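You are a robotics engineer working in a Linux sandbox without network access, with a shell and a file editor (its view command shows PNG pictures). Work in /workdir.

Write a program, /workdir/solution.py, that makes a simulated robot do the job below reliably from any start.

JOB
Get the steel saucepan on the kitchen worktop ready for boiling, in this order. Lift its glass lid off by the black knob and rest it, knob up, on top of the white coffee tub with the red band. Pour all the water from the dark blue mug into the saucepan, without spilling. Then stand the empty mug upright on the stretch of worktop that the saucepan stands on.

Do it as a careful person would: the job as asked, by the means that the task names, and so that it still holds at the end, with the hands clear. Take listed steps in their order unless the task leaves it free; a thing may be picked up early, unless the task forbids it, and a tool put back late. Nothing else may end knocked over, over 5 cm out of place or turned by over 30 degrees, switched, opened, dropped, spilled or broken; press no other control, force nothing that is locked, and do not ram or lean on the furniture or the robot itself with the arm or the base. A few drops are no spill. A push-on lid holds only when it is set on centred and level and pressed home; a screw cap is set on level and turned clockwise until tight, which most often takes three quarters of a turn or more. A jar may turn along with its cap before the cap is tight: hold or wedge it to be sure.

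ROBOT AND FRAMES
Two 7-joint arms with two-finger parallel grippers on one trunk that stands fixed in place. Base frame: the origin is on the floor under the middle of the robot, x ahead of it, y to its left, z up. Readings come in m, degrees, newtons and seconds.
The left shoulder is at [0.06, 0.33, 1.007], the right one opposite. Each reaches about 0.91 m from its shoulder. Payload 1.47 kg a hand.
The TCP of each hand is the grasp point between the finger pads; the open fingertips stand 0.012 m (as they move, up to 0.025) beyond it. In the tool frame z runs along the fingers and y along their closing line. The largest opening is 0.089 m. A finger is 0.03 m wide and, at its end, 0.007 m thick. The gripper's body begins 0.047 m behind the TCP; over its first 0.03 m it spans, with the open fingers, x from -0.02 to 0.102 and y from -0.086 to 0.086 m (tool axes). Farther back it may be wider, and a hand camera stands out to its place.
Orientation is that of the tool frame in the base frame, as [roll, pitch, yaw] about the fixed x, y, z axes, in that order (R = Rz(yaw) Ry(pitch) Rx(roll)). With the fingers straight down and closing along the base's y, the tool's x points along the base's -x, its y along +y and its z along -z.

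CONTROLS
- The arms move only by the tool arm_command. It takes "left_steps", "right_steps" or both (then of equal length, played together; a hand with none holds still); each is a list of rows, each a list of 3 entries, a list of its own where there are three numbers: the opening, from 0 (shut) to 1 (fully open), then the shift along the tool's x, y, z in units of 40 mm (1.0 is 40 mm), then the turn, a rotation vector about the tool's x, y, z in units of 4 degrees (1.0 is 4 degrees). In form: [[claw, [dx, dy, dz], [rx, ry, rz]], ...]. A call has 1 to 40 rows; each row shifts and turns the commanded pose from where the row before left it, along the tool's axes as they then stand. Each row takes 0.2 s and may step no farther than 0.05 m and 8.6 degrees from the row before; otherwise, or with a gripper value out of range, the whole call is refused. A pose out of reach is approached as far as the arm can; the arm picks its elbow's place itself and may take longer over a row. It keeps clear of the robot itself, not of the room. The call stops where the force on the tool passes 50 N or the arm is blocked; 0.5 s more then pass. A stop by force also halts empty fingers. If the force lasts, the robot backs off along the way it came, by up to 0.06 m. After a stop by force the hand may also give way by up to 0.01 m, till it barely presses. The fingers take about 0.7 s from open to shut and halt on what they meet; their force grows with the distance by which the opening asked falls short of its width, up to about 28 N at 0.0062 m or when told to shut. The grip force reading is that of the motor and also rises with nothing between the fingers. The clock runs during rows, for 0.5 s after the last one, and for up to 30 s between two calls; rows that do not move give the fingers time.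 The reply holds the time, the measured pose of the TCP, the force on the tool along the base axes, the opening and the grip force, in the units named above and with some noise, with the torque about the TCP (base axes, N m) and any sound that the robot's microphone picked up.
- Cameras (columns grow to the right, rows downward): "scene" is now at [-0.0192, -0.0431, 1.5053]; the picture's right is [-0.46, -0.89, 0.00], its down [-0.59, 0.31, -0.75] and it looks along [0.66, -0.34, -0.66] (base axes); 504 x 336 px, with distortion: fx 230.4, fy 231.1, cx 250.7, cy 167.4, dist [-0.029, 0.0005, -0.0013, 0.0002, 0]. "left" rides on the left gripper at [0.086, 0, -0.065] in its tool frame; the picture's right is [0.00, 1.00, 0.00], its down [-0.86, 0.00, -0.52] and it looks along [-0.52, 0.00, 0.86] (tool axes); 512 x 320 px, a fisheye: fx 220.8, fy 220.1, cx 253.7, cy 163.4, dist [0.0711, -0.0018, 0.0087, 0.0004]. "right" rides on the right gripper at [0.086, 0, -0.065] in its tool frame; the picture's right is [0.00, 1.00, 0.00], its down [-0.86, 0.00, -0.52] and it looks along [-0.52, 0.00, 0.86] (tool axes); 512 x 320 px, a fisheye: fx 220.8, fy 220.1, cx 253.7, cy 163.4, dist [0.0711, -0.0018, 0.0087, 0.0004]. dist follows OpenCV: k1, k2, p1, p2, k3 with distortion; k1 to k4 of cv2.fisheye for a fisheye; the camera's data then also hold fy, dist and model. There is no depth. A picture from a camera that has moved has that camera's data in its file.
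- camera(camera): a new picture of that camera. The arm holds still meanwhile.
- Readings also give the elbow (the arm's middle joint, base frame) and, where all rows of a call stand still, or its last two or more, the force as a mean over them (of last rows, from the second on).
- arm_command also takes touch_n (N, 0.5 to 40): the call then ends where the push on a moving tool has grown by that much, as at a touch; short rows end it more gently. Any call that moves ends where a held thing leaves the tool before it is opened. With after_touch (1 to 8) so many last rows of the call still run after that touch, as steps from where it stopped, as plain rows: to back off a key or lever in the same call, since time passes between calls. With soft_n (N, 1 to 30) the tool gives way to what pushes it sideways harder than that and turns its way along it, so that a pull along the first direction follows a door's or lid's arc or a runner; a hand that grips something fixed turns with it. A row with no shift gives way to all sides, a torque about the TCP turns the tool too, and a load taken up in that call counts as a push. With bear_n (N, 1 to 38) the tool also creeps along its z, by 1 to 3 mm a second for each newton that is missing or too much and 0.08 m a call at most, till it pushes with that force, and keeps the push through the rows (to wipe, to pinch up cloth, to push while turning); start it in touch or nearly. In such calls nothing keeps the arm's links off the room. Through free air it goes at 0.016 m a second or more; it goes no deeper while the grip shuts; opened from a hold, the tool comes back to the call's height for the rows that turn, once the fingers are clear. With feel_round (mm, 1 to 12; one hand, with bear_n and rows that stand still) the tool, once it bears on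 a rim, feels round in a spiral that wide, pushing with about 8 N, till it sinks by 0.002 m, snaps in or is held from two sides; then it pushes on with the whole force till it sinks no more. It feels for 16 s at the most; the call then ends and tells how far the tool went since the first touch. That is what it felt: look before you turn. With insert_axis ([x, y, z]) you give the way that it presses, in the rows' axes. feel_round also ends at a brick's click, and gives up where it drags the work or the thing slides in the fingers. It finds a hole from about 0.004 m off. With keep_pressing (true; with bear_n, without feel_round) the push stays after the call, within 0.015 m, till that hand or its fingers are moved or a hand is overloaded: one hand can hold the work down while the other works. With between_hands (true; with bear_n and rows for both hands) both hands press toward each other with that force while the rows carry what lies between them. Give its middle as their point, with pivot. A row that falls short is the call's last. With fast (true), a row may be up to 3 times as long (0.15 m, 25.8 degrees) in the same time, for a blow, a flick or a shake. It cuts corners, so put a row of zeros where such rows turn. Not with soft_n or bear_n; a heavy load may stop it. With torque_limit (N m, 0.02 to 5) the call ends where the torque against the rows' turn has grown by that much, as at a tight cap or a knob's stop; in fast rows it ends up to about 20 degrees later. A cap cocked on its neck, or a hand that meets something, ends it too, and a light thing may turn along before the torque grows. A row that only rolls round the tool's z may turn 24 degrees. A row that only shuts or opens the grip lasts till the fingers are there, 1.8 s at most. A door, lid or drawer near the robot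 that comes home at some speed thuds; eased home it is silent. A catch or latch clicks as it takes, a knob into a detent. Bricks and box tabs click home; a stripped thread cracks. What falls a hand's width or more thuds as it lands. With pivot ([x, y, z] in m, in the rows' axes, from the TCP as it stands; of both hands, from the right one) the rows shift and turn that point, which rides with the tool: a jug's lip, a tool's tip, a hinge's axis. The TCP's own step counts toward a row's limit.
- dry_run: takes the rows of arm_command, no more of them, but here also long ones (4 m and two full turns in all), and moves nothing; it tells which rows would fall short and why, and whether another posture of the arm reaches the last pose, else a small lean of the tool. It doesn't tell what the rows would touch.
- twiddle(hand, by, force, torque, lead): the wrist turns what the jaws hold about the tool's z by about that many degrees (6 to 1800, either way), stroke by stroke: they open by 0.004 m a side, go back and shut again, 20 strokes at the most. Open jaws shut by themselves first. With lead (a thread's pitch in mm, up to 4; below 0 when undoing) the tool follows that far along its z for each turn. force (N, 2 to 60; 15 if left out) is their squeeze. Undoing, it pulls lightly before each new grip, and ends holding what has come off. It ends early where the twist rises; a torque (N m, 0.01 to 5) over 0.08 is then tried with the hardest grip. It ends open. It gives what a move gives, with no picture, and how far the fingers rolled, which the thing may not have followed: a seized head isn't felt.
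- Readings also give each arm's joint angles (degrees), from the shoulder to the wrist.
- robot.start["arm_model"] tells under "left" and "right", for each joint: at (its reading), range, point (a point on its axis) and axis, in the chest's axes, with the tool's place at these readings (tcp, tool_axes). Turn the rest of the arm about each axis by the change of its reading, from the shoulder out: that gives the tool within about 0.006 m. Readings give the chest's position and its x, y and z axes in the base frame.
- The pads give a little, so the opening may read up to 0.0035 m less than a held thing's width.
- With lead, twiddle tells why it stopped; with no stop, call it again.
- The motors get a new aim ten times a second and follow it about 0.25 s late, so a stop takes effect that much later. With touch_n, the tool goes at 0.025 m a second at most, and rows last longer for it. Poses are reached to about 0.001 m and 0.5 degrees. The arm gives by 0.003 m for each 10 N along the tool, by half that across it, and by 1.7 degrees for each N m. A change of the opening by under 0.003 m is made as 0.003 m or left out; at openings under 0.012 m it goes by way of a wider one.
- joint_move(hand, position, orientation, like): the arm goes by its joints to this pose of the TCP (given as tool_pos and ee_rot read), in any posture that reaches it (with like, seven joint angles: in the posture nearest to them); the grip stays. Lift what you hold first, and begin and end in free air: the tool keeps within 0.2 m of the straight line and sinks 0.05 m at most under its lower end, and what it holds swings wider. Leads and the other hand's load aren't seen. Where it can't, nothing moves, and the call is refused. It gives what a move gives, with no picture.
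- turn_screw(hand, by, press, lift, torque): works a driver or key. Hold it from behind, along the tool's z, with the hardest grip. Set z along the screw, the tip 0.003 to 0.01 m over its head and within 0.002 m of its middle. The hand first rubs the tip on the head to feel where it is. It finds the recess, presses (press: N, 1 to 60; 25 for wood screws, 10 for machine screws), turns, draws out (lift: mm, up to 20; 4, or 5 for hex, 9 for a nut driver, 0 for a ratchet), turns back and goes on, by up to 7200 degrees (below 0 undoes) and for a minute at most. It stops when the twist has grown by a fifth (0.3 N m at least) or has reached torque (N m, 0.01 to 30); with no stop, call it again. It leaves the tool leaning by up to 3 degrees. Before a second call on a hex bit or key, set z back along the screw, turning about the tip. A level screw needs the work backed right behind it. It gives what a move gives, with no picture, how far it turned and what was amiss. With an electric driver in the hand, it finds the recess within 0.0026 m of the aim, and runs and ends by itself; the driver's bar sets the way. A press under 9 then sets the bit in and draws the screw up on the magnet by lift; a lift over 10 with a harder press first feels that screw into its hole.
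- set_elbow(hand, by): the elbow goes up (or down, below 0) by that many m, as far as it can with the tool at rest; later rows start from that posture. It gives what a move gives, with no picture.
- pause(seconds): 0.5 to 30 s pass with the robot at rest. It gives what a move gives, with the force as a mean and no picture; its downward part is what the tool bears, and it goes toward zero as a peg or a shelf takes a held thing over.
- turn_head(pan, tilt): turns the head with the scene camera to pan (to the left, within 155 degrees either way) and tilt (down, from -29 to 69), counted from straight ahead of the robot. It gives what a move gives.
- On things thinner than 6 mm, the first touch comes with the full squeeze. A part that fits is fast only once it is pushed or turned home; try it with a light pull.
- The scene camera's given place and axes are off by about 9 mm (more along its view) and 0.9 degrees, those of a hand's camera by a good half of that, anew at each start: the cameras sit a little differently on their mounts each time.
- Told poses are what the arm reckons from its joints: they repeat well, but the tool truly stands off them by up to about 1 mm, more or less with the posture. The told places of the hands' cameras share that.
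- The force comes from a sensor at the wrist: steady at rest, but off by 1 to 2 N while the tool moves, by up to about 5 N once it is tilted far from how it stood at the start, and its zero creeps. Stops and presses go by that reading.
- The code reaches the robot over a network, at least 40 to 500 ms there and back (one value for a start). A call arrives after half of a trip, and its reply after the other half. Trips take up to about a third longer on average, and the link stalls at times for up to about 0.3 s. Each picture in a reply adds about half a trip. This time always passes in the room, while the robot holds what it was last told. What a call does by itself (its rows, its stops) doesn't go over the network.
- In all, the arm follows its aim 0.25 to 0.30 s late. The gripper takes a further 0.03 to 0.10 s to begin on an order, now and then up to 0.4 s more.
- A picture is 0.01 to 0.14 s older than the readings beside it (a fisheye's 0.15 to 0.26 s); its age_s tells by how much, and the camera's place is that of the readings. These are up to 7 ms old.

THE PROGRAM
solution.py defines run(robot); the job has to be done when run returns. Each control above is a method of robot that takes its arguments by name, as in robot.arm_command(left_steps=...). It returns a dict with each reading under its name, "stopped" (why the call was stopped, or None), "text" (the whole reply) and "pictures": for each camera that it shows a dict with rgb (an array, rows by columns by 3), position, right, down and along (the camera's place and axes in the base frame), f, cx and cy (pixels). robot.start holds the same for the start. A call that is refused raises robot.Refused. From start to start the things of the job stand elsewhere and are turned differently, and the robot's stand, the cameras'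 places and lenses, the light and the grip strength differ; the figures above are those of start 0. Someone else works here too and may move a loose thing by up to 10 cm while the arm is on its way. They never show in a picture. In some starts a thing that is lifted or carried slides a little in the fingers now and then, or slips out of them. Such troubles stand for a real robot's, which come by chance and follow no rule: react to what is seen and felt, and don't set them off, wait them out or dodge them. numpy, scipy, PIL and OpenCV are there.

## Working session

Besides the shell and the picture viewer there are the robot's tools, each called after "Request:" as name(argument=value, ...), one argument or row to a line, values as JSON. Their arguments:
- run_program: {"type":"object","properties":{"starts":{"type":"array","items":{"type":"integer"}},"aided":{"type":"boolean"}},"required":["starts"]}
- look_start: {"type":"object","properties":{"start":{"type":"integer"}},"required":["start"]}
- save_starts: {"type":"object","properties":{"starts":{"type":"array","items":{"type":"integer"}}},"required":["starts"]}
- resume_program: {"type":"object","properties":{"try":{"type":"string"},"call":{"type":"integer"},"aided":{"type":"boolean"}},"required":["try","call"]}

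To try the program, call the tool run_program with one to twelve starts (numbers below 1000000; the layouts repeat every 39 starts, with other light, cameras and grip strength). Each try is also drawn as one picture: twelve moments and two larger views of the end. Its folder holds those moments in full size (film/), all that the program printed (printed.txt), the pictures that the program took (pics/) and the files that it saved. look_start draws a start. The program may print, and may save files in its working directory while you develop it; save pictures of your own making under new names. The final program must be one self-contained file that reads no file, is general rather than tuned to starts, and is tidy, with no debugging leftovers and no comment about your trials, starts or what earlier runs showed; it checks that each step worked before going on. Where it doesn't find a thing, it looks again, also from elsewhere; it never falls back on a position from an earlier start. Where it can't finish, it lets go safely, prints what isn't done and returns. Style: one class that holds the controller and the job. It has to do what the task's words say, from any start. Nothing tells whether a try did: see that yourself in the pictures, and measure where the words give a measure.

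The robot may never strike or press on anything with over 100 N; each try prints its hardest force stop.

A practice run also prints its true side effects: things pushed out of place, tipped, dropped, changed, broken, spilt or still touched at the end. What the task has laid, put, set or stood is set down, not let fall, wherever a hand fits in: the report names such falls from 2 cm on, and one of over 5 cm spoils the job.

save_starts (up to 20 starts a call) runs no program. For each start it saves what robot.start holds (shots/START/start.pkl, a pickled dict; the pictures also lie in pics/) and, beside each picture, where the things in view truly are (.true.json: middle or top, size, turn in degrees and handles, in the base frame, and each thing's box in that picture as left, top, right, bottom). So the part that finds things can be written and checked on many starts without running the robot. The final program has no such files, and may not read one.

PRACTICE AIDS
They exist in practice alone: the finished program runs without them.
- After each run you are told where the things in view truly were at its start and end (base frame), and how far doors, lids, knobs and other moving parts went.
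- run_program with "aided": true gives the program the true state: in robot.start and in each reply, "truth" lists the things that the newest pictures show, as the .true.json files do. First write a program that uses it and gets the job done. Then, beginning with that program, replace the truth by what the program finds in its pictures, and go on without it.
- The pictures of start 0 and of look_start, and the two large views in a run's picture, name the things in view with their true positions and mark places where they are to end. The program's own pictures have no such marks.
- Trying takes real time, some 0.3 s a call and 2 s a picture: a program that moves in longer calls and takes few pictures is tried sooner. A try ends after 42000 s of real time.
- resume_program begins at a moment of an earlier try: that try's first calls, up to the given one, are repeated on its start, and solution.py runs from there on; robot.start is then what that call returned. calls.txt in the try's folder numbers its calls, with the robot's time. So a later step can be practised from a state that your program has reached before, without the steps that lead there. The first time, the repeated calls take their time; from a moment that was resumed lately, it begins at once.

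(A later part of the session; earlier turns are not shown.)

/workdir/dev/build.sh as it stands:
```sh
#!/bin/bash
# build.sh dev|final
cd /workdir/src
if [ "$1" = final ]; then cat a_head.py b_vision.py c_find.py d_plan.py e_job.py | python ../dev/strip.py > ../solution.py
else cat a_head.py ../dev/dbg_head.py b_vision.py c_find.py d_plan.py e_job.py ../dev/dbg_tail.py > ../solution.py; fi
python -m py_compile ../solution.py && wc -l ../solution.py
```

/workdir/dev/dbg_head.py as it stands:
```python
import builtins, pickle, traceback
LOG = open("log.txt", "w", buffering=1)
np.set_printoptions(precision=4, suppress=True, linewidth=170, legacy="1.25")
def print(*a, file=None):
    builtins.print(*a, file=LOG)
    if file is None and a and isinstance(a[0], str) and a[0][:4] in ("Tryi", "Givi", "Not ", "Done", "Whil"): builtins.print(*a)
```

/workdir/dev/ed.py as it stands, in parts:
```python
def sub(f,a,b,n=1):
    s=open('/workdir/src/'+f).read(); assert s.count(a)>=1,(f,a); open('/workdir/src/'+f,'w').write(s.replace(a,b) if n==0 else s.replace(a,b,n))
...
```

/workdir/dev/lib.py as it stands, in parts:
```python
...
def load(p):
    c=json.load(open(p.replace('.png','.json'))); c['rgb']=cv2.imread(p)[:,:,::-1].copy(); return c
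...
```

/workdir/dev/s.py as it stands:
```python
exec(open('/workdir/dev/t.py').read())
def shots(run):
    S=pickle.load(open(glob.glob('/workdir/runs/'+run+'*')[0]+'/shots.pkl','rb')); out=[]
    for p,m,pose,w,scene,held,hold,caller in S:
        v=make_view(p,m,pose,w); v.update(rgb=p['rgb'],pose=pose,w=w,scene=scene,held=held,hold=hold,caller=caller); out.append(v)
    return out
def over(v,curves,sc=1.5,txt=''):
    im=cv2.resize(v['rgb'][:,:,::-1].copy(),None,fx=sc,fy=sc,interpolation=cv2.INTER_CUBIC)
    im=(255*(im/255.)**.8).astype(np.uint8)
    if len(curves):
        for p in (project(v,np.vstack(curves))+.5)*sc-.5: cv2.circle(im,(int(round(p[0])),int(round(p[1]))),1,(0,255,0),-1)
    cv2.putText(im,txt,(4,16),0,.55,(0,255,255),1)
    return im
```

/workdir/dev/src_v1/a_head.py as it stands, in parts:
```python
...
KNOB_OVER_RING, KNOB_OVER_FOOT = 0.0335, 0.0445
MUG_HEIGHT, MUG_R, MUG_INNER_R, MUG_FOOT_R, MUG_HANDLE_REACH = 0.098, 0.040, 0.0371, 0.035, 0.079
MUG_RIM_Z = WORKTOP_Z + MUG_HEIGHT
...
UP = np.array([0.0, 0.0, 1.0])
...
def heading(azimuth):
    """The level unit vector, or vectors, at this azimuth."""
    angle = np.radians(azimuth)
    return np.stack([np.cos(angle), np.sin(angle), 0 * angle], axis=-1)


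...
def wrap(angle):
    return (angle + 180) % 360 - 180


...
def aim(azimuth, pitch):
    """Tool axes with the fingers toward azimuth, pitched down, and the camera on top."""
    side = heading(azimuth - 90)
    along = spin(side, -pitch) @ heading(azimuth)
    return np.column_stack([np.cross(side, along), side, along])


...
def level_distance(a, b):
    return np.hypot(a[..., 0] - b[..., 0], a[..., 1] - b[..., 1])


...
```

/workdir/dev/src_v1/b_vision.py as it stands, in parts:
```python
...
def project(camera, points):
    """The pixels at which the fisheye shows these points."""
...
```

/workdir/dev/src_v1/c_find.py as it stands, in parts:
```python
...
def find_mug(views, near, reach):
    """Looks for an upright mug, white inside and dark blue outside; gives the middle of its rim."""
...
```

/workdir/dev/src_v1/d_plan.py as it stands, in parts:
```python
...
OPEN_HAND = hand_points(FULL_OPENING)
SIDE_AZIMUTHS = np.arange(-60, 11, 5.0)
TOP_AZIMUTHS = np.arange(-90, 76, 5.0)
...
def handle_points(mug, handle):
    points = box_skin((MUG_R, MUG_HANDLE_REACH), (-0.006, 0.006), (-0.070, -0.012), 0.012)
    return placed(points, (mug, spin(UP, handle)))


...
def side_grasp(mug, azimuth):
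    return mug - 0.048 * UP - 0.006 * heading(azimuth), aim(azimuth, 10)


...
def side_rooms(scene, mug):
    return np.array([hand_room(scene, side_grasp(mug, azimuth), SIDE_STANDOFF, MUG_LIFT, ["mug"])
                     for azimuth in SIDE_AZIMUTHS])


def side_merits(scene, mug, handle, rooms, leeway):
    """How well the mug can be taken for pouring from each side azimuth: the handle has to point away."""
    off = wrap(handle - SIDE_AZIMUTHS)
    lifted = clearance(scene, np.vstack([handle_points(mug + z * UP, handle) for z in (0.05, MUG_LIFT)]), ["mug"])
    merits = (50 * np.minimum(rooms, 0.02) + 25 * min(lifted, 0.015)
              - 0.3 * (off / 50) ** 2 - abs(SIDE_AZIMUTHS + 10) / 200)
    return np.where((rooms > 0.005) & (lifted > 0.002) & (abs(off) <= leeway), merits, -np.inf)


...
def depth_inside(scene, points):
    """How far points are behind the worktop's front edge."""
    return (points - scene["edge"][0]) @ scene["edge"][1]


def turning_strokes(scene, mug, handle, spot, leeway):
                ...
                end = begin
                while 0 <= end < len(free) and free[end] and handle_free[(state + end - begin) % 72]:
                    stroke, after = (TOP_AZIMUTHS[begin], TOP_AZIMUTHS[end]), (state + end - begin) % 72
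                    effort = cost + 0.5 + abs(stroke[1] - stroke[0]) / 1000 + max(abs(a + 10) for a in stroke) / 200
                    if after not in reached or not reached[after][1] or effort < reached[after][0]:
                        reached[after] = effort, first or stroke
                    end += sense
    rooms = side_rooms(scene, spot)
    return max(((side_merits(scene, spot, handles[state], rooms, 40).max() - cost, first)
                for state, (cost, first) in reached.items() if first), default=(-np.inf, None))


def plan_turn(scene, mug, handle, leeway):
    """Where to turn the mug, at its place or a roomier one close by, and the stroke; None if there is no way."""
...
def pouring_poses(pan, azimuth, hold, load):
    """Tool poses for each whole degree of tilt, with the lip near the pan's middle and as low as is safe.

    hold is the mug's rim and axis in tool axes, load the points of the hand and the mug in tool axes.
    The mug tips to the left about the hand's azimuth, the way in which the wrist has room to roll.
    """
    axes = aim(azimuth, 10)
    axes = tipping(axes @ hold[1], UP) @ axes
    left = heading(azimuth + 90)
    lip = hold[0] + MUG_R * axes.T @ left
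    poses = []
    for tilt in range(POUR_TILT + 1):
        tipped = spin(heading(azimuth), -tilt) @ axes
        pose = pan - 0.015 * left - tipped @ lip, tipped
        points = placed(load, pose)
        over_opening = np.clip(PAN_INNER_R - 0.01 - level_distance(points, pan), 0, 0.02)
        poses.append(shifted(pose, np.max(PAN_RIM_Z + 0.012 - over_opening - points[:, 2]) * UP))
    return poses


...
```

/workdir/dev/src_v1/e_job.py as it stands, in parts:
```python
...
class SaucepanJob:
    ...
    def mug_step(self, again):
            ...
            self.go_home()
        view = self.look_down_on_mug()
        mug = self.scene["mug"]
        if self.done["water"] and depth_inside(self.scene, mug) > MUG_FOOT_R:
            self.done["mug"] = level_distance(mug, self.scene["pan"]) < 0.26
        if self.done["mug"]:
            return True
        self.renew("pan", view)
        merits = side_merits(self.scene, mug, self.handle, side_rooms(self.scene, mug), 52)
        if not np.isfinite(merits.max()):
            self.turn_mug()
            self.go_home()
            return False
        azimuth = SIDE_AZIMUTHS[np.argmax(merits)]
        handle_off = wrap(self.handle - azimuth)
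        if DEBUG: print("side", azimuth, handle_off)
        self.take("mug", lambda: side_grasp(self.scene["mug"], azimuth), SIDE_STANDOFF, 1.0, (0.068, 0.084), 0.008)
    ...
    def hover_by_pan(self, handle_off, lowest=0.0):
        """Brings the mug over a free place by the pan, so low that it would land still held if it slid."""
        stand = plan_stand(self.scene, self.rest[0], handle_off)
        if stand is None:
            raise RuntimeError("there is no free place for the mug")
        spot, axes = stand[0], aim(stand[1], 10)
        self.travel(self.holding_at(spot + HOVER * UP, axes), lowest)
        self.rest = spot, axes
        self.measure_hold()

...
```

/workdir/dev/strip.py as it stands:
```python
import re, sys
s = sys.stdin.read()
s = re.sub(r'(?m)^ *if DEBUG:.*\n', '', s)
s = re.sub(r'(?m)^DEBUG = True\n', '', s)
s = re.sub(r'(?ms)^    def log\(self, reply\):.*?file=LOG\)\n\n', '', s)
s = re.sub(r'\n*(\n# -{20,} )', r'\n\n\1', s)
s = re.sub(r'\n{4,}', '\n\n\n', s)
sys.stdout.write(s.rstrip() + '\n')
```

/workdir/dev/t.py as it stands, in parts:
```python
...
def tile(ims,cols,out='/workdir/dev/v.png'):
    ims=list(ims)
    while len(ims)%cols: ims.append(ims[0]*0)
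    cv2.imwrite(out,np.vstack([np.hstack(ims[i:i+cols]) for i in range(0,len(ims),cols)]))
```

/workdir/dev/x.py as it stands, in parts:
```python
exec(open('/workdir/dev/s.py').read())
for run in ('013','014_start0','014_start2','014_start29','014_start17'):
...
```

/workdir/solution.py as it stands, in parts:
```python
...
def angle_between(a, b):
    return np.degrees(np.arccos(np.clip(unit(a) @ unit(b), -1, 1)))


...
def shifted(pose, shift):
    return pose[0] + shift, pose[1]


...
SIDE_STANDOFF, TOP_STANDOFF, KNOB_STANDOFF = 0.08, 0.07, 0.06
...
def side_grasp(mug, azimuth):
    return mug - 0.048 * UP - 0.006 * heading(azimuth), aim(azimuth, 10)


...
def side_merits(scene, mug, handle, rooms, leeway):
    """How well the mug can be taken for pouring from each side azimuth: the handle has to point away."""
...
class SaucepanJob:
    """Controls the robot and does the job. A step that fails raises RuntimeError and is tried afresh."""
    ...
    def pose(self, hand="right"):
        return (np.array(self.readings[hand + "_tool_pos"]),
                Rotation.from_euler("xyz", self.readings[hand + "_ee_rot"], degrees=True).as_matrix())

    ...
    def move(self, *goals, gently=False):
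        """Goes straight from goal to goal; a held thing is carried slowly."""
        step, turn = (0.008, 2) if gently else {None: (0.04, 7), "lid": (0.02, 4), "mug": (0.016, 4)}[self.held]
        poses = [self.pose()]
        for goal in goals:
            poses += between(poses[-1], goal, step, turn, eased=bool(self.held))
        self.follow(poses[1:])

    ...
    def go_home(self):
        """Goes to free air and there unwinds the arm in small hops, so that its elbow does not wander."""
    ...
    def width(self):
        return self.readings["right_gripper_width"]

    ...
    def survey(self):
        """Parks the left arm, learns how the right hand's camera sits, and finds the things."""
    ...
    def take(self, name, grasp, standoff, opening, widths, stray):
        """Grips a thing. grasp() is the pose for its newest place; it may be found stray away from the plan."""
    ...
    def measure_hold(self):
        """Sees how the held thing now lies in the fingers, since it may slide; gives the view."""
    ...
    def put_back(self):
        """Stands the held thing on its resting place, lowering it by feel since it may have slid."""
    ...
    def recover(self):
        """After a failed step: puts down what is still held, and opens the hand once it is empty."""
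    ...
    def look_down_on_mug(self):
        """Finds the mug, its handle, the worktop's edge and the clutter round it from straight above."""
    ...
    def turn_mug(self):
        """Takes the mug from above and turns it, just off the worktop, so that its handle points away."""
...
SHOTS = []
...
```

View /workdir/dev/v.png

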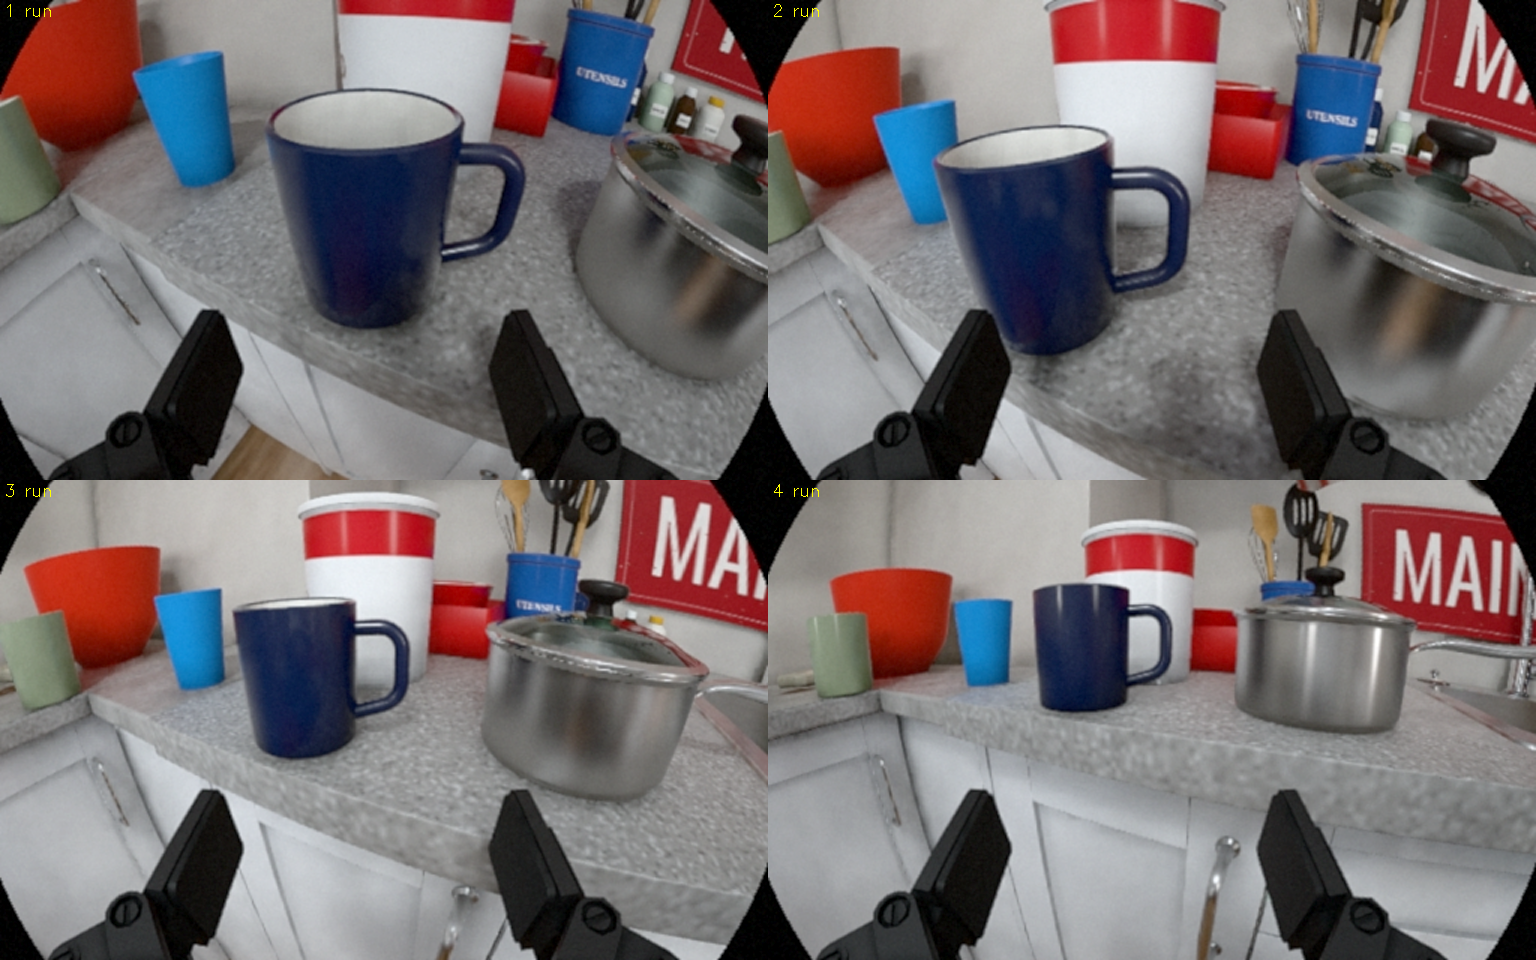

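```bash
cd /workdir && python - <<'E'
exec(open('/workdir/dev/s.py').read())
S=shots('031_start202'); mug=np.array([0.584,-0.143,MUG_RIM_Z])-0.0195*heading(-110); print(mug)
mug=find_mug([S[1]],mug,0.02); print(mug); mug[2]=MUG_RIM_Z
ims=[]
for v in S[1:5]:
    r,z=np.meshgrid(np.arange(-0.05,0.09,0.0002),np.arange(0.005,-0.105,-0.0002))
    P=mug+r[...,None]*heading(-110)+z[...,None]*UP
    uv=project(v,P).astype(np.float32)
    im=cv2.remap(v['rgb'][:,:,::-1].copy(),uv[...,0],uv[...,1],cv2.INTER_CUBIC); im=(255*(im/255.)**.7).astype(np.uint8)
    for a in np.arange(-50,91,10): cv2.line(im,(int((a+50)*5),0),(int((a+50)*5),549),(0,255,0),1); cv2.putText(im,str(a),(int((a+50)*5)+2,545),0,.4,(0,0,255),1)
    for a in np.arange(0,101,10): cv2.line(im,(0,int((a+5)*5)),(699,int((a+5)*5)),(0,255,0),1); cv2.putText(im,str(-a),(2,int((a+5)*5)-2),0,.4,(0,0,255),1)
    ims.append(im)
tile(ims,2)
E
```

```text
[ 0.5907 -0.1247  1.008 ]
  mug [ 0.5918 -0.1244  1.0074] [0.9917] 0.9666666666666667 -1.3229557 0.11699639
[ 0.5918 -0.1244  1.0074]
```

View /workdir/dev/v.png

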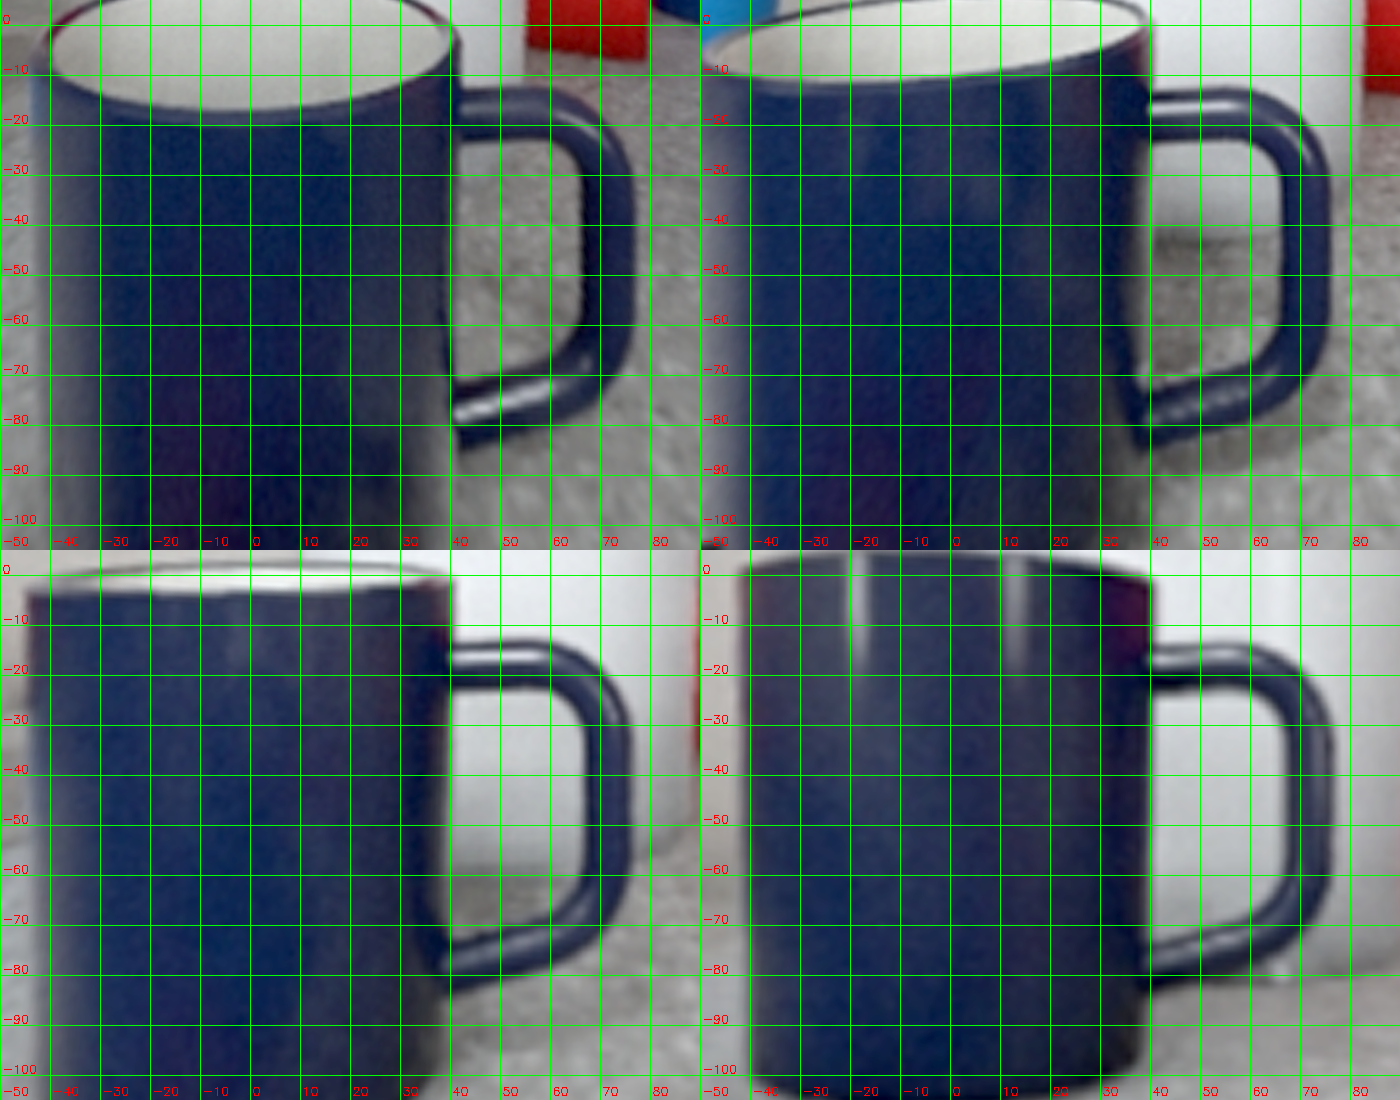

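```bash
cd /workdir && cp dev/final_v1.py solution.py; cat dev/p2.py; ls runs/01[01]_start*/data.pkl | wc -l; grep -h -B2 -A1 "slipped" runs/025_start73/log.txt runs/017_start51/log.txt runs/017_start44/log.txt runs/017_start48/log.txt | cut -c1-220; python - <<'E'
import pickle
s=pickle.load(open('/workdir/shots/0/start.pkl','rb'))
for j in s['arm_model']['right']['joints'] if isinstance(s['arm_model']['right'],dict) and 'joints' in s['arm_model']['right'] else [s['arm_model']['right']]: print(j)
E
```

```text
from t import *
mug=np.array([0,0,MUG_RIM_Z]); H=hand_points(FULL_OPENING,0.003); H2=hand_points(0.078,0.003)
for name,g in(('top',top_grasp(mug,0)),('side',side_grasp(mug,0))):
    T=KDTree(np.vstack([placed(H,g),placed(H2,g)]))
    print(name,[(h,round(T.query(mug+box_skin((MUG_R,MUG_HANDLE_REACH),(-.006,.006),(-.07,-.012),.002)@spin(UP,h).T)[0].min()*1000)) for h in(30,40,45,50,55,60,65,70,110,115,120,125,130,140,160,180)])
for s,i in ((4,'left'),):
    pass
13
  held mug [-0.0003 -0.0003 -0.0004  0.0063 -0.0037] 0.94
119 [0.6272, -0.0725, 1.0531] F [0.2, -0.3, -0.6] w 0.0 [35, 43, 21, 70, -85, 110, 117] E [ 0.24 -0.18  1.19] stopped in row 17 (right hand): the held thing left the tool
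Trying again: the mug slipped out of the fingers
121 [0.6274, -0.073, 1.1526] F [0.2, -0.4, -0.8] w 0.0 [37, 40, 19, 61, -87, 112, 105] E [ 0.23 -0.18  1.2 ] 
--
  held mug [ 0.0002  0.0003 -0.0004  0.0017  0.0059] 0.9387755102040817
72 [0.6249, -0.1365, 1.062] F [-0.2, -1.1, -0.2] w 0.0 [-13, 14, 56, 117, -101, 76, 124] E [ 0.17 -0.31  1.28] stopped in row 9 (right hand): the held thing left the tool;
Trying again: the mug slipped out of the fingers
74 [0.625, -0.1365, 1.1604] F [0.0, -0.5, -0.6] w 0.0 [-16, 4, 56, 111, -91, 68, 111] E [ 0.12 -0.3   1.3 ] 
--
  held mug [-0.      0.001  -0.0006  0.0054  0.0087] 0.9791666666666666
69 [0.6642, -0.0735, 1.065] F [1.1, 1.3, 0.7] w 0.0 [-79, -64, 85, 119, -32, -8, 96] E [ 0.07 -0.06  1.14] stopped in row 9 (right hand): the held thing left the tool;
Trying again: the mug slipped out of the fingers
71 [0.6637, -0.074, 1.1604] F [1.1, 1.2, 0.6] w 0.0 [-76, -48, 82, 113, -35, 0, 84] E [ 0.06 -0.11  1.21] 
--
  held mug [ 0.0005  0.0006 -0.      0.0003  0.0014] 0.8627450980392157
67 [0.624, -0.0773, 1.0673] F [1.2, 0.0, 1.1] w 0.0293 [-70, -45, 85, 118, -88, 9, 137] E [ 0.04 -0.12  1.22] stopped in row 10 (right hand): the held thing left the tool
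Trying again: the mug slipped out of the fingers
69 [0.624, -0.0775, 1.1596] F [0.9, 0.0, 1.3] w 0.0 [-61, -31, 78, 115, -75, 15, 111] E [ 0.04 -0.18  1.26] 
{'at': [69.75, -44.56, -21.97, 100.74, -17.73, 120.38, -135.51], 'range': [[-175.0, 175.0], [-116.0, 118.0], [-175.0, 175.0], [-3.0, 181.0], [-175.0, 175.0], [-95.0, 178.0], [-175.0, 175.0]], 'point': [[0.06, -0.33, 0.0], [0.06, -0.33, 0.0], [-0.0111, -0.5229, 0.2088], [0.0193, -0.4971, 0.2429], [0.2197, -0.3331, 0.48], [0.2197, -0.3331, 0.48], [0.274, -0.2797, 0.3831]], 'axis': [[0.0, 0.0, 1.0], [-0.9382, 0.3461, 0.0], [-0.2428, -0.6582, 0.7126], [-0.7778, 0.5711, 0.2625], [0.6148, 0.6046, 0.5064], [-0.7011, 0.713, -0.0001], [0.0006, 0.0004, -1.0]], 'slides': [False, False, False, False, False, False, False], 'tcp': [0.2741, -0.2797, 0.2333], 'tool_axes': [[-1.0, -0.0004, -0.0006], [-0.0004, 1.0, 0.0004], [0.0006, 0.0004, -1.0]]}
```

```bash
cd /workdir && cat dev/p1.py; ls shots/5 shots/5/pics; grep -h "edge" runs/029_start87/log.txt | head -2; python - <<'E'
import json,glob
for f in glob.glob('/workdir/shots/9/**/*scene*.true.json',recursive=True):
    j=json.load(open(f))
    for t in (j if isinstance(j,list) else j['things']): print({k:v for k,v in t.items() if k in('name','centre','top','size','yaw')})
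E
```

```text
import t
from t import *
def layout(s):
    T={}
    for c in ['scene','right','left']:
        for q in json.load(open(f'/workdir/shots/{s}/pics/000_{c}.true.json'))['things']: T[q['name']]=q
    pan=at_height(T['saucepan lid']['centre'],PAN_RIM_Z); tub=at_height(T['coffee tub']['centre'],TUB_TOP_Z); m=T['mug']
    mug=at_height(np.array(m['centre'])-0.0195*heading(m['yaw']),MUG_RIM_Z)
    cup=np.vstack([at_height(pan+[.269,.297,0],z)+r*spokes(30) for z,r in((.94,.032),(.965,.034),(.99,.036),(1.015,.038))])
    return dict(pan=pan,tub=tub,lid=tub+KNOB_OVER_FOOT*UP,mug=mug,clutter=KDTree(cup),edge=(pan-.121*heading(-45),heading(-45))),m['yaw']
def solve(sc,h):
    mug=sc['mug']; o=''
    for n in range(5):
        rooms=side_rooms(sc,mug); m=side_merits(sc,mug,h,rooms,52)
        if np.isfinite(m.max()):
            az=SIDE_AZIMUTHS[m.argmax()]; r=plan_stand(sc,mug,wrap(h-az))
            return o+f'side {az} off {wrap(h-az):.0f} room {rooms[m.argmax()]:.3f} '+('NO STAND' if r is None else '')
        st=plan_turn(sc,mug,h)
        if st is None: return o+'NO PLAN '
        sp,st=st; o+=f'turn {st[0]}->{st[1]} by {level_distance(sp,mug):.3f} '; h=wrap(h+st[1]-st[0]); mug=sc['mug']=sp
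    return o+'NO END'
if __name__=='__main__':
  for s in range(39):
    sc,h=layout(s); t0=time.time(); o=solve(sc,h)
    if 'turn' in o or 'NO' in o: print(s,h,o,f'{time.time()-t0:.1f}')
  rng=np.random.default_rng(0); n=0
  for k in range(200):
    s=rng.integers(39); sc,h=layout(s); sc['mug']=m=sc['mug']+heading(rng.uniform(0,360))*rng.uniform(0,.1); h=rng.uniform(-180,180)
    if depth_inside(sc,m)<.02 or clearance(sc,np.vstack([thing_points('mug',m),handle_points(m,h)]),['mug'])<.008: continue
    n+=1; o=solve(sc,h)
    if 'NO' in o: print(s,round(h),np.round([(m-sc['pan'])@heading(a) for a in(-135,-45)],3),level_distance(m,sc['tub']).round(3),o)
  print(n)
shots/5:
pics
start.pkl

shots/5/pics:
000_left.json
000_left.png
000_left.true.json
000_right.json
000_right.png
000_right.true.json
000_scene.json
000_scene.png
000_scene.true.json
  edge -46.0 0.039 0.7657228 0.44217932
{'name': 'saucepan lid', 'centre': [0.509, -0.311, 1.008], 'size': [0.153, 0.153, 0.05], 'yaw': -135.0}
{'name': 'coffee tub', 'centre': [0.753, -0.237, 1.004], 'size': [0.148, 0.148, 0.187], 'yaw': -135.0}
{'name': 'mug', 'centre': [0.645, -0.088, 0.959], 'size': [0.119, 0.08, 0.098], 'yaw': -29.0}
{'name': 'saucepan', 'centre': [0.459, -0.361, 0.951], 'size': [0.293, 0.151, 0.083], 'yaw': -135.0}
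{'name': 'left kitchen worktop', 'top': [0.715, -0.372, 0.91], 'size': [0.497, 0.596], 'yaw': -135.0}
{'name': 'striped dish towel', 'centre': [0.593, -0.397, 1.379]}
```

```bash
cd /workdir && python - <<'E'
exec(open('/workdir/dev/ed.py').read())
sub('d_plan.py','SIDE_AZIMUTHS = np.arange(-60, 11, 5.0)','SIDE_AZIMUTHS = np.arange(-50, 1, 5.0)\nHOOK_OFF = -87')
sub('d_plan.py','return mug - 0.048 * UP - 0.006 * heading(azimuth), aim(azimuth, 10)','return mug - 0.045 * UP - 0.001 * heading(azimuth), aim(azimuth, 0)')
sub('d_plan.py','off = wrap(handle - SIDE_AZIMUTHS)','off = wrap(handle - SIDE_AZIMUTHS - HOOK_OFF)')
sub('d_plan.py','0.3 * (off / 50) ** 2 - abs(SIDE_AZIMUTHS + 10) / 200','0.3 * (off / 9) ** 2 - abs(SIDE_AZIMUTHS + 25) / 200')
sub('d_plan.py','handles[state], rooms, 40)','handles[state], rooms, 3)')
sub('d_plan.py','(-0.070, -0.012), 0.012)','(-0.083, -0.013), 0.012)')
sub('d_plan.py','axes = aim(azimuth, 10)\n','axes = aim(azimuth, 0)\n')
sub('a_head.py','0.035, 0.079','0.035, 0.077')
sub('e_job.py','side_rooms(self.scene, mug), 52)','side_rooms(self.scene, mug), 9)')
sub('e_job.py','aim(stand[1], 10)','aim(stand[1], 0)')
s=open('/workdir/dev/p1.py').read().replace('rooms,52','rooms,9').replace('plan_turn(sc,mug,h)','plan_turn(sc,mug,h,45) or plan_turn(sc,mug,h,55)').replace("if 'turn' in o or 'NO' in o: print","print").replace("('NO STAND' if r is None else '')","('NO STAND' if r is None else f'stand {level_distance(r[0],sc[\"pan\"]):.3f} d{depth_inside(sc,r[0]):.3f} az {r[1]}')")
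open('/workdir/dev/p3.py','w').write(s)
E
cd dev && time python p3.py 2>&1 | head -90
```

```text
0 164.0 turn -45.0->25.0 by 0.000 side -40.0 off -86 room 0.050 stand 0.179 d0.089 az -30.0 1.3
1 -112.0 side -25.0 off -87 room 0.050 stand 0.187 d0.083 az -20.0 0.1
2 146.0 turn -55.0->35.0 by 0.000 side -35.0 off -89 room 0.023 stand 0.173 d0.081 az -40.0 1.1
3 -43.0 turn 0.0->-45.0 by 0.000 side 0.0 off -88 room 0.050 stand 0.188 d0.087 az -20.0 1.1
4 30.0 turn 0.0->-20.0 by 0.050 turn 50.0->-70.0 by 0.000 side -25.0 off -85 room 0.050 stand 0.175 d0.074 az -30.0 2.2
5 -3.0 turn 40.0->-60.0 by 0.000 side -15.0 off -88 room 0.050 stand 0.179 d0.080 az -30.0 1.0
6 63.0 turn -90.0->70.0 by 0.000 side -50.0 off -87 room 0.032 stand 0.170 d0.078 az -50.0 0.8
7 -110.0 side -25.0 off -85 room 0.049 stand 0.181 d0.075 az -30.0 0.1
8 -174.0 turn -35.0->15.0 by 0.000 side -35.0 off -89 room 0.050 stand 0.178 d0.083 az -30.0 1.0
9 -29.0 turn 15.0->-40.0 by 0.000 side 0.0 off -84 room 0.050 stand 0.176 d0.076 az -30.0 0.7
10 55.0 turn 65.0->-80.0 by 0.000 side -5.0 off -85 room 0.026 stand 0.186 d0.077 az -20.0 0.8
11 137.0 turn -60.0->40.0 by 0.000 side -35.0 off -88 room 0.023 stand 0.173 d0.075 az -30.0 1.0
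12 -53.0 turn -10.0->-45.0 by 0.000 side 0.0 off -88 room 0.047 stand 0.185 d0.076 az -20.0 1.1
13 -152.0 turn -15.0->0.0 by 0.000 side -50.0 off -87 room 0.046 stand 0.190 d0.089 az -20.0 1.4
14 -112.0 side -25.0 off -87 room 0.050 stand 0.189 d0.084 az -20.0 0.1
15 31.0 turn 60.0->-80.0 by 0.000 side -25.0 off -84 room 0.029 stand 0.178 d0.079 az -30.0 0.8
16 21.0 turn 55.0->-75.0 by 0.000 side -25.0 off -84 room 0.037 stand 0.176 d0.080 az -30.0 0.8
17 22.0 turn 5.0->-25.0 by 0.063 turn 35.0->-55.0 by 0.000 side -10.0 off -88 room 0.034 stand 0.173 d0.084 az -40.0 1.1
18 -174.0 turn -35.0->15.0 by 0.000 side -35.0 off -89 room 0.050 stand 0.174 d0.074 az -30.0 1.3
19 -26.0 turn 15.0->-45.0 by 0.000 side 0.0 off -86 room 0.036 stand 0.186 d0.079 az -20.0 1.1
20 -4.0 turn 40.0->-60.0 by 0.000 side -20.0 off -84 room 0.050 stand 0.176 d0.074 az -30.0 1.1
21 61.0 turn 25.0->-50.0 by 0.000 turn 25.0->-50.0 by 0.000 side -5.0 off -84 room 0.034 stand 0.177 d0.075 az -30.0 1.2
22 -24.0 turn 20.0->-40.0 by 0.000 side 0.0 off -84 room 0.029 stand 0.187 d0.077 az -20.0 1.0
23 60.0 turn -75.0->30.0 by 0.000 turn -50.0->30.0 by 0.000 side -25.0 off -90 room 0.033 stand 0.173 d0.101 az -40.0 1.5
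24 -53.0 turn -10.0->-60.0 by 0.000 side -15.0 off -88 room 0.021 stand 0.175 d0.081 az -40.0 1.1
25 -13.0 turn 30.0->-50.0 by 0.000 side -5.0 off -88 room 0.050 stand 0.178 d0.075 az -30.0 1.0
26 -95.0 side -10.0 off -85 room 0.035 stand 0.174 d0.086 az -40.0 0.1
27 -121.0 side -35.0 off -86 room 0.025 stand 0.177 d0.080 az -30.0 0.1
28 -158.0 turn -20.0->0.0 by 0.000 side -50.0 off -88 room 0.050 stand 0.183 d0.078 az -30.0 0.7
29 -140.0 side -50.0 off -90 room 0.043 stand 0.167 d0.065 az -50.0 0.0
30 161.0 turn -50.0->30.0 by 0.000 side -30.0 off -89 room 0.027 stand 0.174 d0.081 az -40.0 1.0
31 165.0 turn -45.0->25.0 by 0.000 side -35.0 off -90 room 0.027 stand 0.175 d0.074 az -30.0 1.0
32 -144.0 side -50.0 off -94 room 0.050 stand 0.178 d0.082 az -30.0 0.1
33 52.0 turn 15.0->-40.0 by 0.000 turn 40.0->-65.0 by 0.000 side -20.0 off -88 room 0.022 stand 0.191 d0.092 az -20.0 1.3
34 166.0 turn -45.0->25.0 by 0.000 side -35.0 off -89 room 0.032 stand 0.187 d0.082 az -20.0 1.0
35 44.0 turn 65.0->-85.0 by 0.000 side -20.0 off -86 room 0.038 stand 0.188 d0.081 az -20.0 1.0
36 128.0 turn -50.0->45.0 by 0.076 side -50.0 off -87 room 0.050 stand 0.187 d0.077 az -20.0 1.1
37 138.0 turn -65.0->45.0 by 0.054 side -25.0 off -87 room 0.038 stand 0.178 d0.074 az -30.0 1.0
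38 -39.0 turn 5.0->-40.0 by 0.000 side 0.0 off -84 room 0.047 stand 0.188 d0.080 az -20.0 0.9
13 93 [-0.257  0.002] 0.119 NO PLAN 
126
real	2m25.131s
user	2m17.053s
sys	0m0.177s
```

```bash
cd /workdir && cat > dev/exp_hook.py <<'E'

def run(robot):
    j = SaucepanJob(robot)
    def step(again):
        if again: j.go_home()
        j.look_down_on_mug()
        mug = j.scene["mug"]
        merits = side_merits(j.scene, mug, j.handle, side_rooms(j.scene, mug), 9)
        if not np.isfinite(merits.max()):
            j.turn_mug(); j.go_home(); return False
        azimuth = SIDE_AZIMUTHS[np.argmax(merits)]
        for k in range(5):
            j.take("mug", lambda: side_grasp(j.scene["mug"], azimuth), SIDE_STANDOFF, 1.0, (0.068, 0.084), 0.008)
            out = []
            for dz in (0.03, 0.04, 0.05):
                j.move(shifted(j.pose(), dz * UP), gently=True)
                j.measure_hold()
                out.append((np.round(j.hold[0] * 1000).astype(int).tolist(), round(angle_between(j.pose()[1] @ j.hold[1], UP)), j.width()))
                if j.hold[0][0] < 0.03: break
            print("Trying", k, out)
            j.put_back()
        return True
    try:
        j.survey()
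        for _ in range(5):
            try:
                if step(_ > 0): break
            except RuntimeError as e:
                print("Trying again", e); j.recover()
    finally:
        pickle.dump(SHOTS, open("shots.pkl", "wb"))
E
dev/build.sh dev; cat dev/exp_hook.py >> solution.py
```

```text
1227 ../solution.py
```

Request:
run_program(
  starts=[203,73,51,98],
)

```text
start 203: the program ran to its end; ended at 238 s after 120 calls; force stops 0; side effects: mug navy is still touched; picture: runs/032_start203/film.png
truly, at the start (base frame, m): saucepan lid middle [0.509, -0.311, 1.008], turned -135.0 degrees; coffee tub middle [0.753, -0.237, 1.004], turned -135.0 degrees; mug middle [0.616, -0.113, 0.959], turned -174.0 degrees; saucepan middle [0.459, -0.361, 0.951], turned -135.0 degrees; left kitchen worktop top [0.715, -0.372, 0.91], turned -135.0 degrees; striped dish towel middle [0.593, -0.397, 1.379], its own corners [[0.585, -0.381, 1.164], [0.586, -0.437, 1.18], [0.524, -0.379, 1.581], [0.643, -0.375, 1.492]], 14% lying open
truly, at the end (base frame, m): saucepan lid middle [0.509, -0.311, 1.008], turned -135.0 degrees; coffee tub middle [0.753, -0.237, 1.004], turned -135.0 degrees; mug middle [0.564, -0.09, 0.961], turned -159.0 degrees; saucepan middle [0.459, -0.361, 0.951], turned -135.0 degrees; left kitchen worktop top [0.715, -0.372, 0.91], turned -135.0 degrees; plastic cup middle [0.778, -0.014, 0.965], turned -135.0 degrees; lid middle [0.753, -0.237, 1.096], turned -135.0 degrees; mug middle [0.838, 0.231, 0.968], turned 15.0 degrees
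Trying 0 [([44, 1, 0], 1, 0.0804), ([45, 1, 0], 1, 0.0804), ([45, 1, 0], 1, 0.0804)]
Trying 1 [([45, 0, -1], 1, 0.08), ([45, 1, -1], 1, 0.08), ([45, 1, -1], 1, 0.08)]
Trying 2 [([44, 0, 1], 1, 0.08), ([43, 1, 1], 1, 0.08), ([44, 0, 1], 1, 0.08)]
Trying 3 [([36, -1, -3], 3, 0.0804), ([36, -1, -2], 3, 0.0804), ([36, -1, -2], 3, 0.0804)]
Trying 4 [([44, 1, -1], 1, 0.0804), ([37, 0, -1], 1, 0.0812), ([37, 0, -1], 1, 0.0812)]

start 73: the program ran to its end; ended at 289 s after 144 calls; force stops 0; side effects: spilled 44 ml or g; mug navy is still touched; something was spilt; picture: runs/032_start73/film.png
truly, at the start (base frame, m): saucepan lid middle [0.509, -0.311, 1.008], turned -135.0 degrees; coffee tub middle [0.776, -0.198, 1.004], turned -135.0 degrees; mug middle [0.652, -0.079, 0.959], turned 166.0 degrees; saucepan middle [0.459, -0.361, 0.951], turned -135.0 degrees; left kitchen worktop top [0.715, -0.371, 0.91], turned -135.0 degrees; striped dish towel middle [0.593, -0.397, 1.379], its own corners [[0.585, -0.381, 1.164], [0.586, -0.437, 1.18], [0.524, -0.379, 1.581], [0.644, -0.375, 1.492]], 14% lying open
truly, at the end (base frame, m): saucepan lid middle [0.509, -0.311, 1.008], turned -135.0 degrees; coffee tub middle [0.776, -0.198, 1.004], turned -135.0 degrees; mug middle [0.358, -0.453, 1.21], turned -95.0 degrees; saucepan middle [0.459, -0.361, 0.951], turned -135.0 degrees; left kitchen worktop top [0.715, -0.371, 0.91], turned -135.0 degrees; striped dish towel middle [0.593, -0.397, 1.379], its own corners [[0.585, -0.381, 1.164], [0.586, -0.437, 1.18], [0.524, -0.379, 1.581], [0.644, -0.375, 1.492]], 14% lying open; slotted spoon middle [0.752, -0.509, 1.081], turned 150.0 degrees; wooden spoon middle [0.763, -0.57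, 1.068], turned -136.0 degrees
Trying 0 [([43, 0, 1], 1, 0.0803), ([43, 0, 1], 1, 0.0803), ([43, 0, 1], 1, 0.0803)]
Trying 1 [([44, 0, 1], 1, 0.0799), ([45, 0, 1], 1, 0.0799), ([45, 0, 1], 1, 0.0799)]
Trying 2 [([45, 0, 0], 1, 0.0799), ([43, 0, -1], 2, 0.0796), ([43, 0, -1], 2, 0.0796)]
Trying again the mug has been moved
Trying again the mug is not to be seen
Trying again the mug is not to be seen
Trying again the mug is not to be seen

start 51: the program ran to its end; ended at 234 s after 118 calls; force stops 0; side effects: none; picture: runs/032_start51/film.png
truly, at the start (base frame, m): saucepan lid middle [0.545, -0.346, 1.008], turned -135.0 degrees; coffee tub middle [0.788, -0.272, 1.004], turned -135.0 degrees; mug middle [0.641, -0.154, 0.959], turned -53.0 degrees; saucepan middle [0.495, -0.396, 0.951], turned -135.0 degrees; left kitchen worktop top [0.75, -0.407, 0.91], turned -135.0 degrees; striped dish towel middle [0.629, -0.432, 1.379], its own corners [[0.62, -0.416, 1.164], [0.622, -0.473, 1.18], [0.559, -0.415, 1.581], [0.679, -0.41, 1.492]], 14% lying open
truly, at the end (base frame, m): saucepan lid middle [0.545, -0.346, 1.008], turned -135.0 degrees; coffee tub middle [0.788, -0.272, 1.004], turned -135.0 degrees; mug middle [0.641, -0.157, 0.959], turned -77.0 degrees; saucepan middle [0.495, -0.396, 0.951], turned -135.0 degrees; left kitchen worktop top [0.75, -0.407, 0.91], turned -135.0 degrees; plastic cup middle [0.813, -0.049, 0.965], turned -135.0 degrees; lid middle [0.788, -0.272, 1.096], turned -135.0 degrees; mug middle [0.874, 0.196, 0.968], turned 15.0 degrees
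Trying 0 [([44, 0, 0], 1, 0.0805), ([44, 0, 0], 1, 0.0805), ([45, 0, -1], 1, 0.0805)]
Trying 1 [([45, 1, -1], 1, 0.08), ([45, 0, -1], 1, 0.08), ([45, 0, -1], 1, 0.08)]
Trying 2 [([44, 0, 0], 1, 0.0805), ([44, 0, 0], 1, 0.0805), ([44, 0, 0], 1, 0.0805)]
Trying 3 [([44, 0, -1], 1, 0.08), ([42, 0, -2], 2, 0.0793), ([42, 0, -2], 2, 0.0793)]
Trying 4 [([44, 0, 0], 1, 0.0788), ([44, 0, 0], 1, 0.0788), ([44, 0, 0], 1, 0.0788)]

start 98: the program ran to its end; ended at 243 s after 119 calls; force stops 0; side effects: none; picture: runs/032_start98/film.png
truly, at the start (base frame, m): saucepan lid middle [0.545, -0.276, 1.008], turned -135.0 degrees; coffee tub middle [0.824, -0.158, 1.004], turned -132.0 degrees; mug middle [0.681, -0.074, 0.959], turned -4.0 degrees; saucepan middle [0.495, -0.326, 0.951], turned -135.0 degrees; left kitchen worktop top [0.75, -0.336, 0.91], turned -135.0 degrees; striped dish towel middle [0.629, -0.361, 1.379], its own corners [[0.62, -0.345, 1.164], [0.622, -0.402, 1.18], [0.559, -0.344, 1.581], [0.679, -0.34, 1.492]], 14% lying open; lid middle [0.824, -0.158, 1.096], turned -132.0 degrees; plastic cup middle [0.813, 0.021, 0.965], turned -135.0 degrees
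truly, at the end (base frame, m): saucepan lid middle [0.545, -0.276, 1.008], turned -135.0 degrees; coffee tub middle [0.824, -0.158, 1.004], turned -132.0 degrees; mug middle [0.658, -0.09, 0.959], turned -105.0 degrees; saucepan middle [0.495, -0.326, 0.951], turned -135.0 degrees; left kitchen worktop top [0.75, -0.336, 0.91], turned -135.0 degrees; plastic cup middle [0.813, 0.021, 0.965], turned -135.0 degrees; lid middle [0.824, -0.158, 1.096], turned -132.0 degrees; mug middle [0.874, 0.267, 0.968], turned 15.0 degrees
Trying 0 [([44, 0, -1], 1, 0.0803), ([42, 0, -3], 2, 0.08), ([42, 0, -2], 2, 0.08)]
Trying 1 [([45, 0, 0], 1, 0.08), ([44, 0, 0], 1, 0.08), ([44, 0, 0], 1, 0.08)]
Trying 2 [([44, 0, -1], 1, 0.08), ([44, 0, -1], 1, 0.08), ([44, 0, -1], 1, 0.08)]
Trying 3 [([45, 0, -1], 1, 0.0797), ([45, 0, -1], 1, 0.0797), ([44, 0, -1], 1, 0.0797)]
Trying 4 [([44, 0, -1], 1, 0.08), ([44, 0, -1], 1, 0.08), ([44, 0, -1], 1, 0.08)]
```

```bash
cd /workdir && grep -v "^  " runs/032_start73/log.txt | sed -n '/Trying 2/,+16p' | cut -c1-170; grep -v "^  " runs/032_start203/log.txt | sed -n '/Trying 3/,$p' | cut -c1-170
```

```text
Trying 2 [([45, 0, 0], 1, 0.0799), ([43, 0, -1], 2, 0.0796), ([43, 0, -1], 2, 0.0796)]
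159 [0.6617, -0.0853, 1.1009] F [0.0, -0.2, -5.1] w 0.0803 [24, 23, 21, 99, -102, 85, 121] E [ 0.2  -0.24  1.26] 
LOOK 21 measure_hold t=159
hold [37.0836 -0.6769 -4.5873] 3.9833792333818554
163 [0.6649, -0.0858, 1.0365] F [0.1, -0.3, -5.0] w 0.0803 [22, 28, 24, 100, -102, 85, 128] E [ 0.22 -0.24  1.24] 
167 [0.6643, -0.0863, 0.9716] F [0.5, -0.4, -4.0] w 0.0803 [24, 34, 22, 101, -104, 87, 134] E [ 0.24 -0.23  1.22] stopped in row 16 (right hand): the force on the tool ch
172 [0.5982, -0.0402, 0.9721] F [0.5, 0.0, -3.0] w 0.0889 [30, 33, 25, 104, -99, 94, 136] E [ 0.22 -0.21  1.23] 
173 [0.596, -0.0382, 0.9644] F [0.2, 0.2, -1.1] w 0.0889 [32, 36, 24, 104, -101, 98, 136] E [ 0.23 -0.2   1.22] 
LOOK 22 take t=173
see mug [ 0.6014 -0.0456  1.0058]
Trying again the mug has been moved
179 [0.5113, -0.0597, 1.2388] F [0.0, 0.2, -4.6] w 0.0889 [16, -2, 23, 83, -22, 79, 50] E [ 0.09 -0.3   1.3 ] 
181 [0.5679, -0.0361, 1.1797] F [0.0, 0.1, -4.5] w 0.0889 [17, 5, 24, 86, -33, 70, 62] E [ 0.13 -0.29  1.29] 
LOOK 23 look_down_on_mug t=181
184 [0.5098, -0.0598, 1.2405] F [-0.1, 0.1, -4.4] w 0.0889 [16, -2, 23, 84, -22, 79, 50] E [ 0.09 -0.3   1.3 ] 
187 [0.3609, -0.2509, 1.181] F [0.3, 0.0, -4.5] w 0.0889 [21, -63, 2, 145, -16, 56, 26] E [-0.16 -0.41  1.18] 
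LOOK 24 seek t=187
Trying 3 [([36, -1, -3], 3, 0.0804), ([36, -1, -2], 3, 0.0804), ([36, -1, -2], 3, 0.0804)]
190 [0.6347, -0.1063, 1.1031] F [0.3, 0.3, -4.8] w 0.0804 [18, 18, 28, 107, -102, 86, 123] E [ 0.18 -0.26  1.27] 
LOOK 27 measure_hold t=190
hold [35.658  -1.093  -2.3691] 2.955089648731508
194 [0.6362, -0.1067, 1.0392] F [-0.1, 0.3, -4.4] w 0.0804 [17, 24, 29, 109, -103, 88, 131] E [ 0.2  -0.26  1.26] 
198 [0.6369, -0.1066, 0.9721] F [0.0, 0.4, -4.1] w 0.08 [19, 31, 27, 109, -106, 91, 139] E [ 0.23 -0.24  1.23] stopped in row 16 (right hand): the force on the tool chang
203 [0.5712, -0.0617, 0.9727] F [0.1, 0.2, 0.0] w 0.0888 [26, 30, 30, 112, -100, 99, 140] E [ 0.22 -0.22  1.24] 
205 [0.5689, -0.0592, 0.9629] F [0.2, 0.0, 0.1] w 0.0888 [27, 32, 30, 112, -101, 100, 139] E [ 0.22 -0.22  1.23] 
LOOK 28 take t=205
see mug [ 0.6295 -0.107   1.0086]
207 [0.5754, -0.0696, 0.9636] F [0.0, 0.3, -0.3] w 0.0888 [26, 31, 29, 112, -101, 100, 139] E [ 0.22 -0.22  1.23] 
210 [0.6289, -0.1071, 0.9637] F [0.0, 0.5, 0.2] w 0.0888 [22, 32, 25, 110, -106, 93, 138] E [ 0.23 -0.24  1.23] 
LOOK 29 check_between_fingers t=210
215 [0.6291, -0.1068, 0.9938] F [-0.1, -0.1, -4.3] w 0.0804 [21, 28, 26, 111, -105, 91, 135] E [ 0.22 -0.24  1.24] 
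LOOK 30 measure_hold t=215
hold [44.1738  0.7546 -0.9933] 1.3476777284839145
219 [0.6292, -0.107, 1.0334] F [-0.1, 0.0, -4.4] w 0.0812 [20, 24, 26, 110, -104, 90, 131] E [ 0.2  -0.25  1.25] 
LOOK 31 measure_hold t=219
hold [36.6975 -0.2095 -0.7435] 1.4308467805918823
223 [0.6285, -0.1064, 1.0833] F [-0.1, 0.3, -4.4] w 0.0812 [20, 19, 27, 109, -102, 87, 126] E [ 0.18 -0.26  1.27] 
LOOK 32 measure_hold t=223
hold [37.0042 -0.1582 -0.7717] 1.4467318160899345
Trying 4 [([44, 1, -1], 1, 0.0804), ([37, 0, -1], 1, 0.0812), ([37, 0, -1], 1, 0.0812)]
226 [0.6287, -0.1066, 1.1033] F [0.2, -0.2, -4.3] w 0.0812 [19, 17, 27, 108, -101, 87, 124] E [ 0.18 -0.26  1.27] 
LOOK 33 measure_hold t=226
hold [36.9793 -0.1803 -4.7927] 3.9837867605918156
229 [0.6318, -0.1074, 1.0375] F [0.3, 0.5, -4.6] w 0.0812 [17, 22, 29, 110, -101, 86, 130] E [ 0.2  -0.26  1.26] 
233 [0.6316, -0.108, 0.973] F [0.1, 0.1, -3.6] w 0.0808 [19, 29, 27, 110, -104, 89, 137] E [ 0.23 -0.24  1.24] stopped in row 15 (right hand): the force on the tool chang
238 [0.5661, -0.0615, 0.9732] F [-0.1, 0.2, -2.0] w 0.0888 [26, 28, 30, 112, -97, 97, 138] E [ 0.21 -0.23  1.24] 
```

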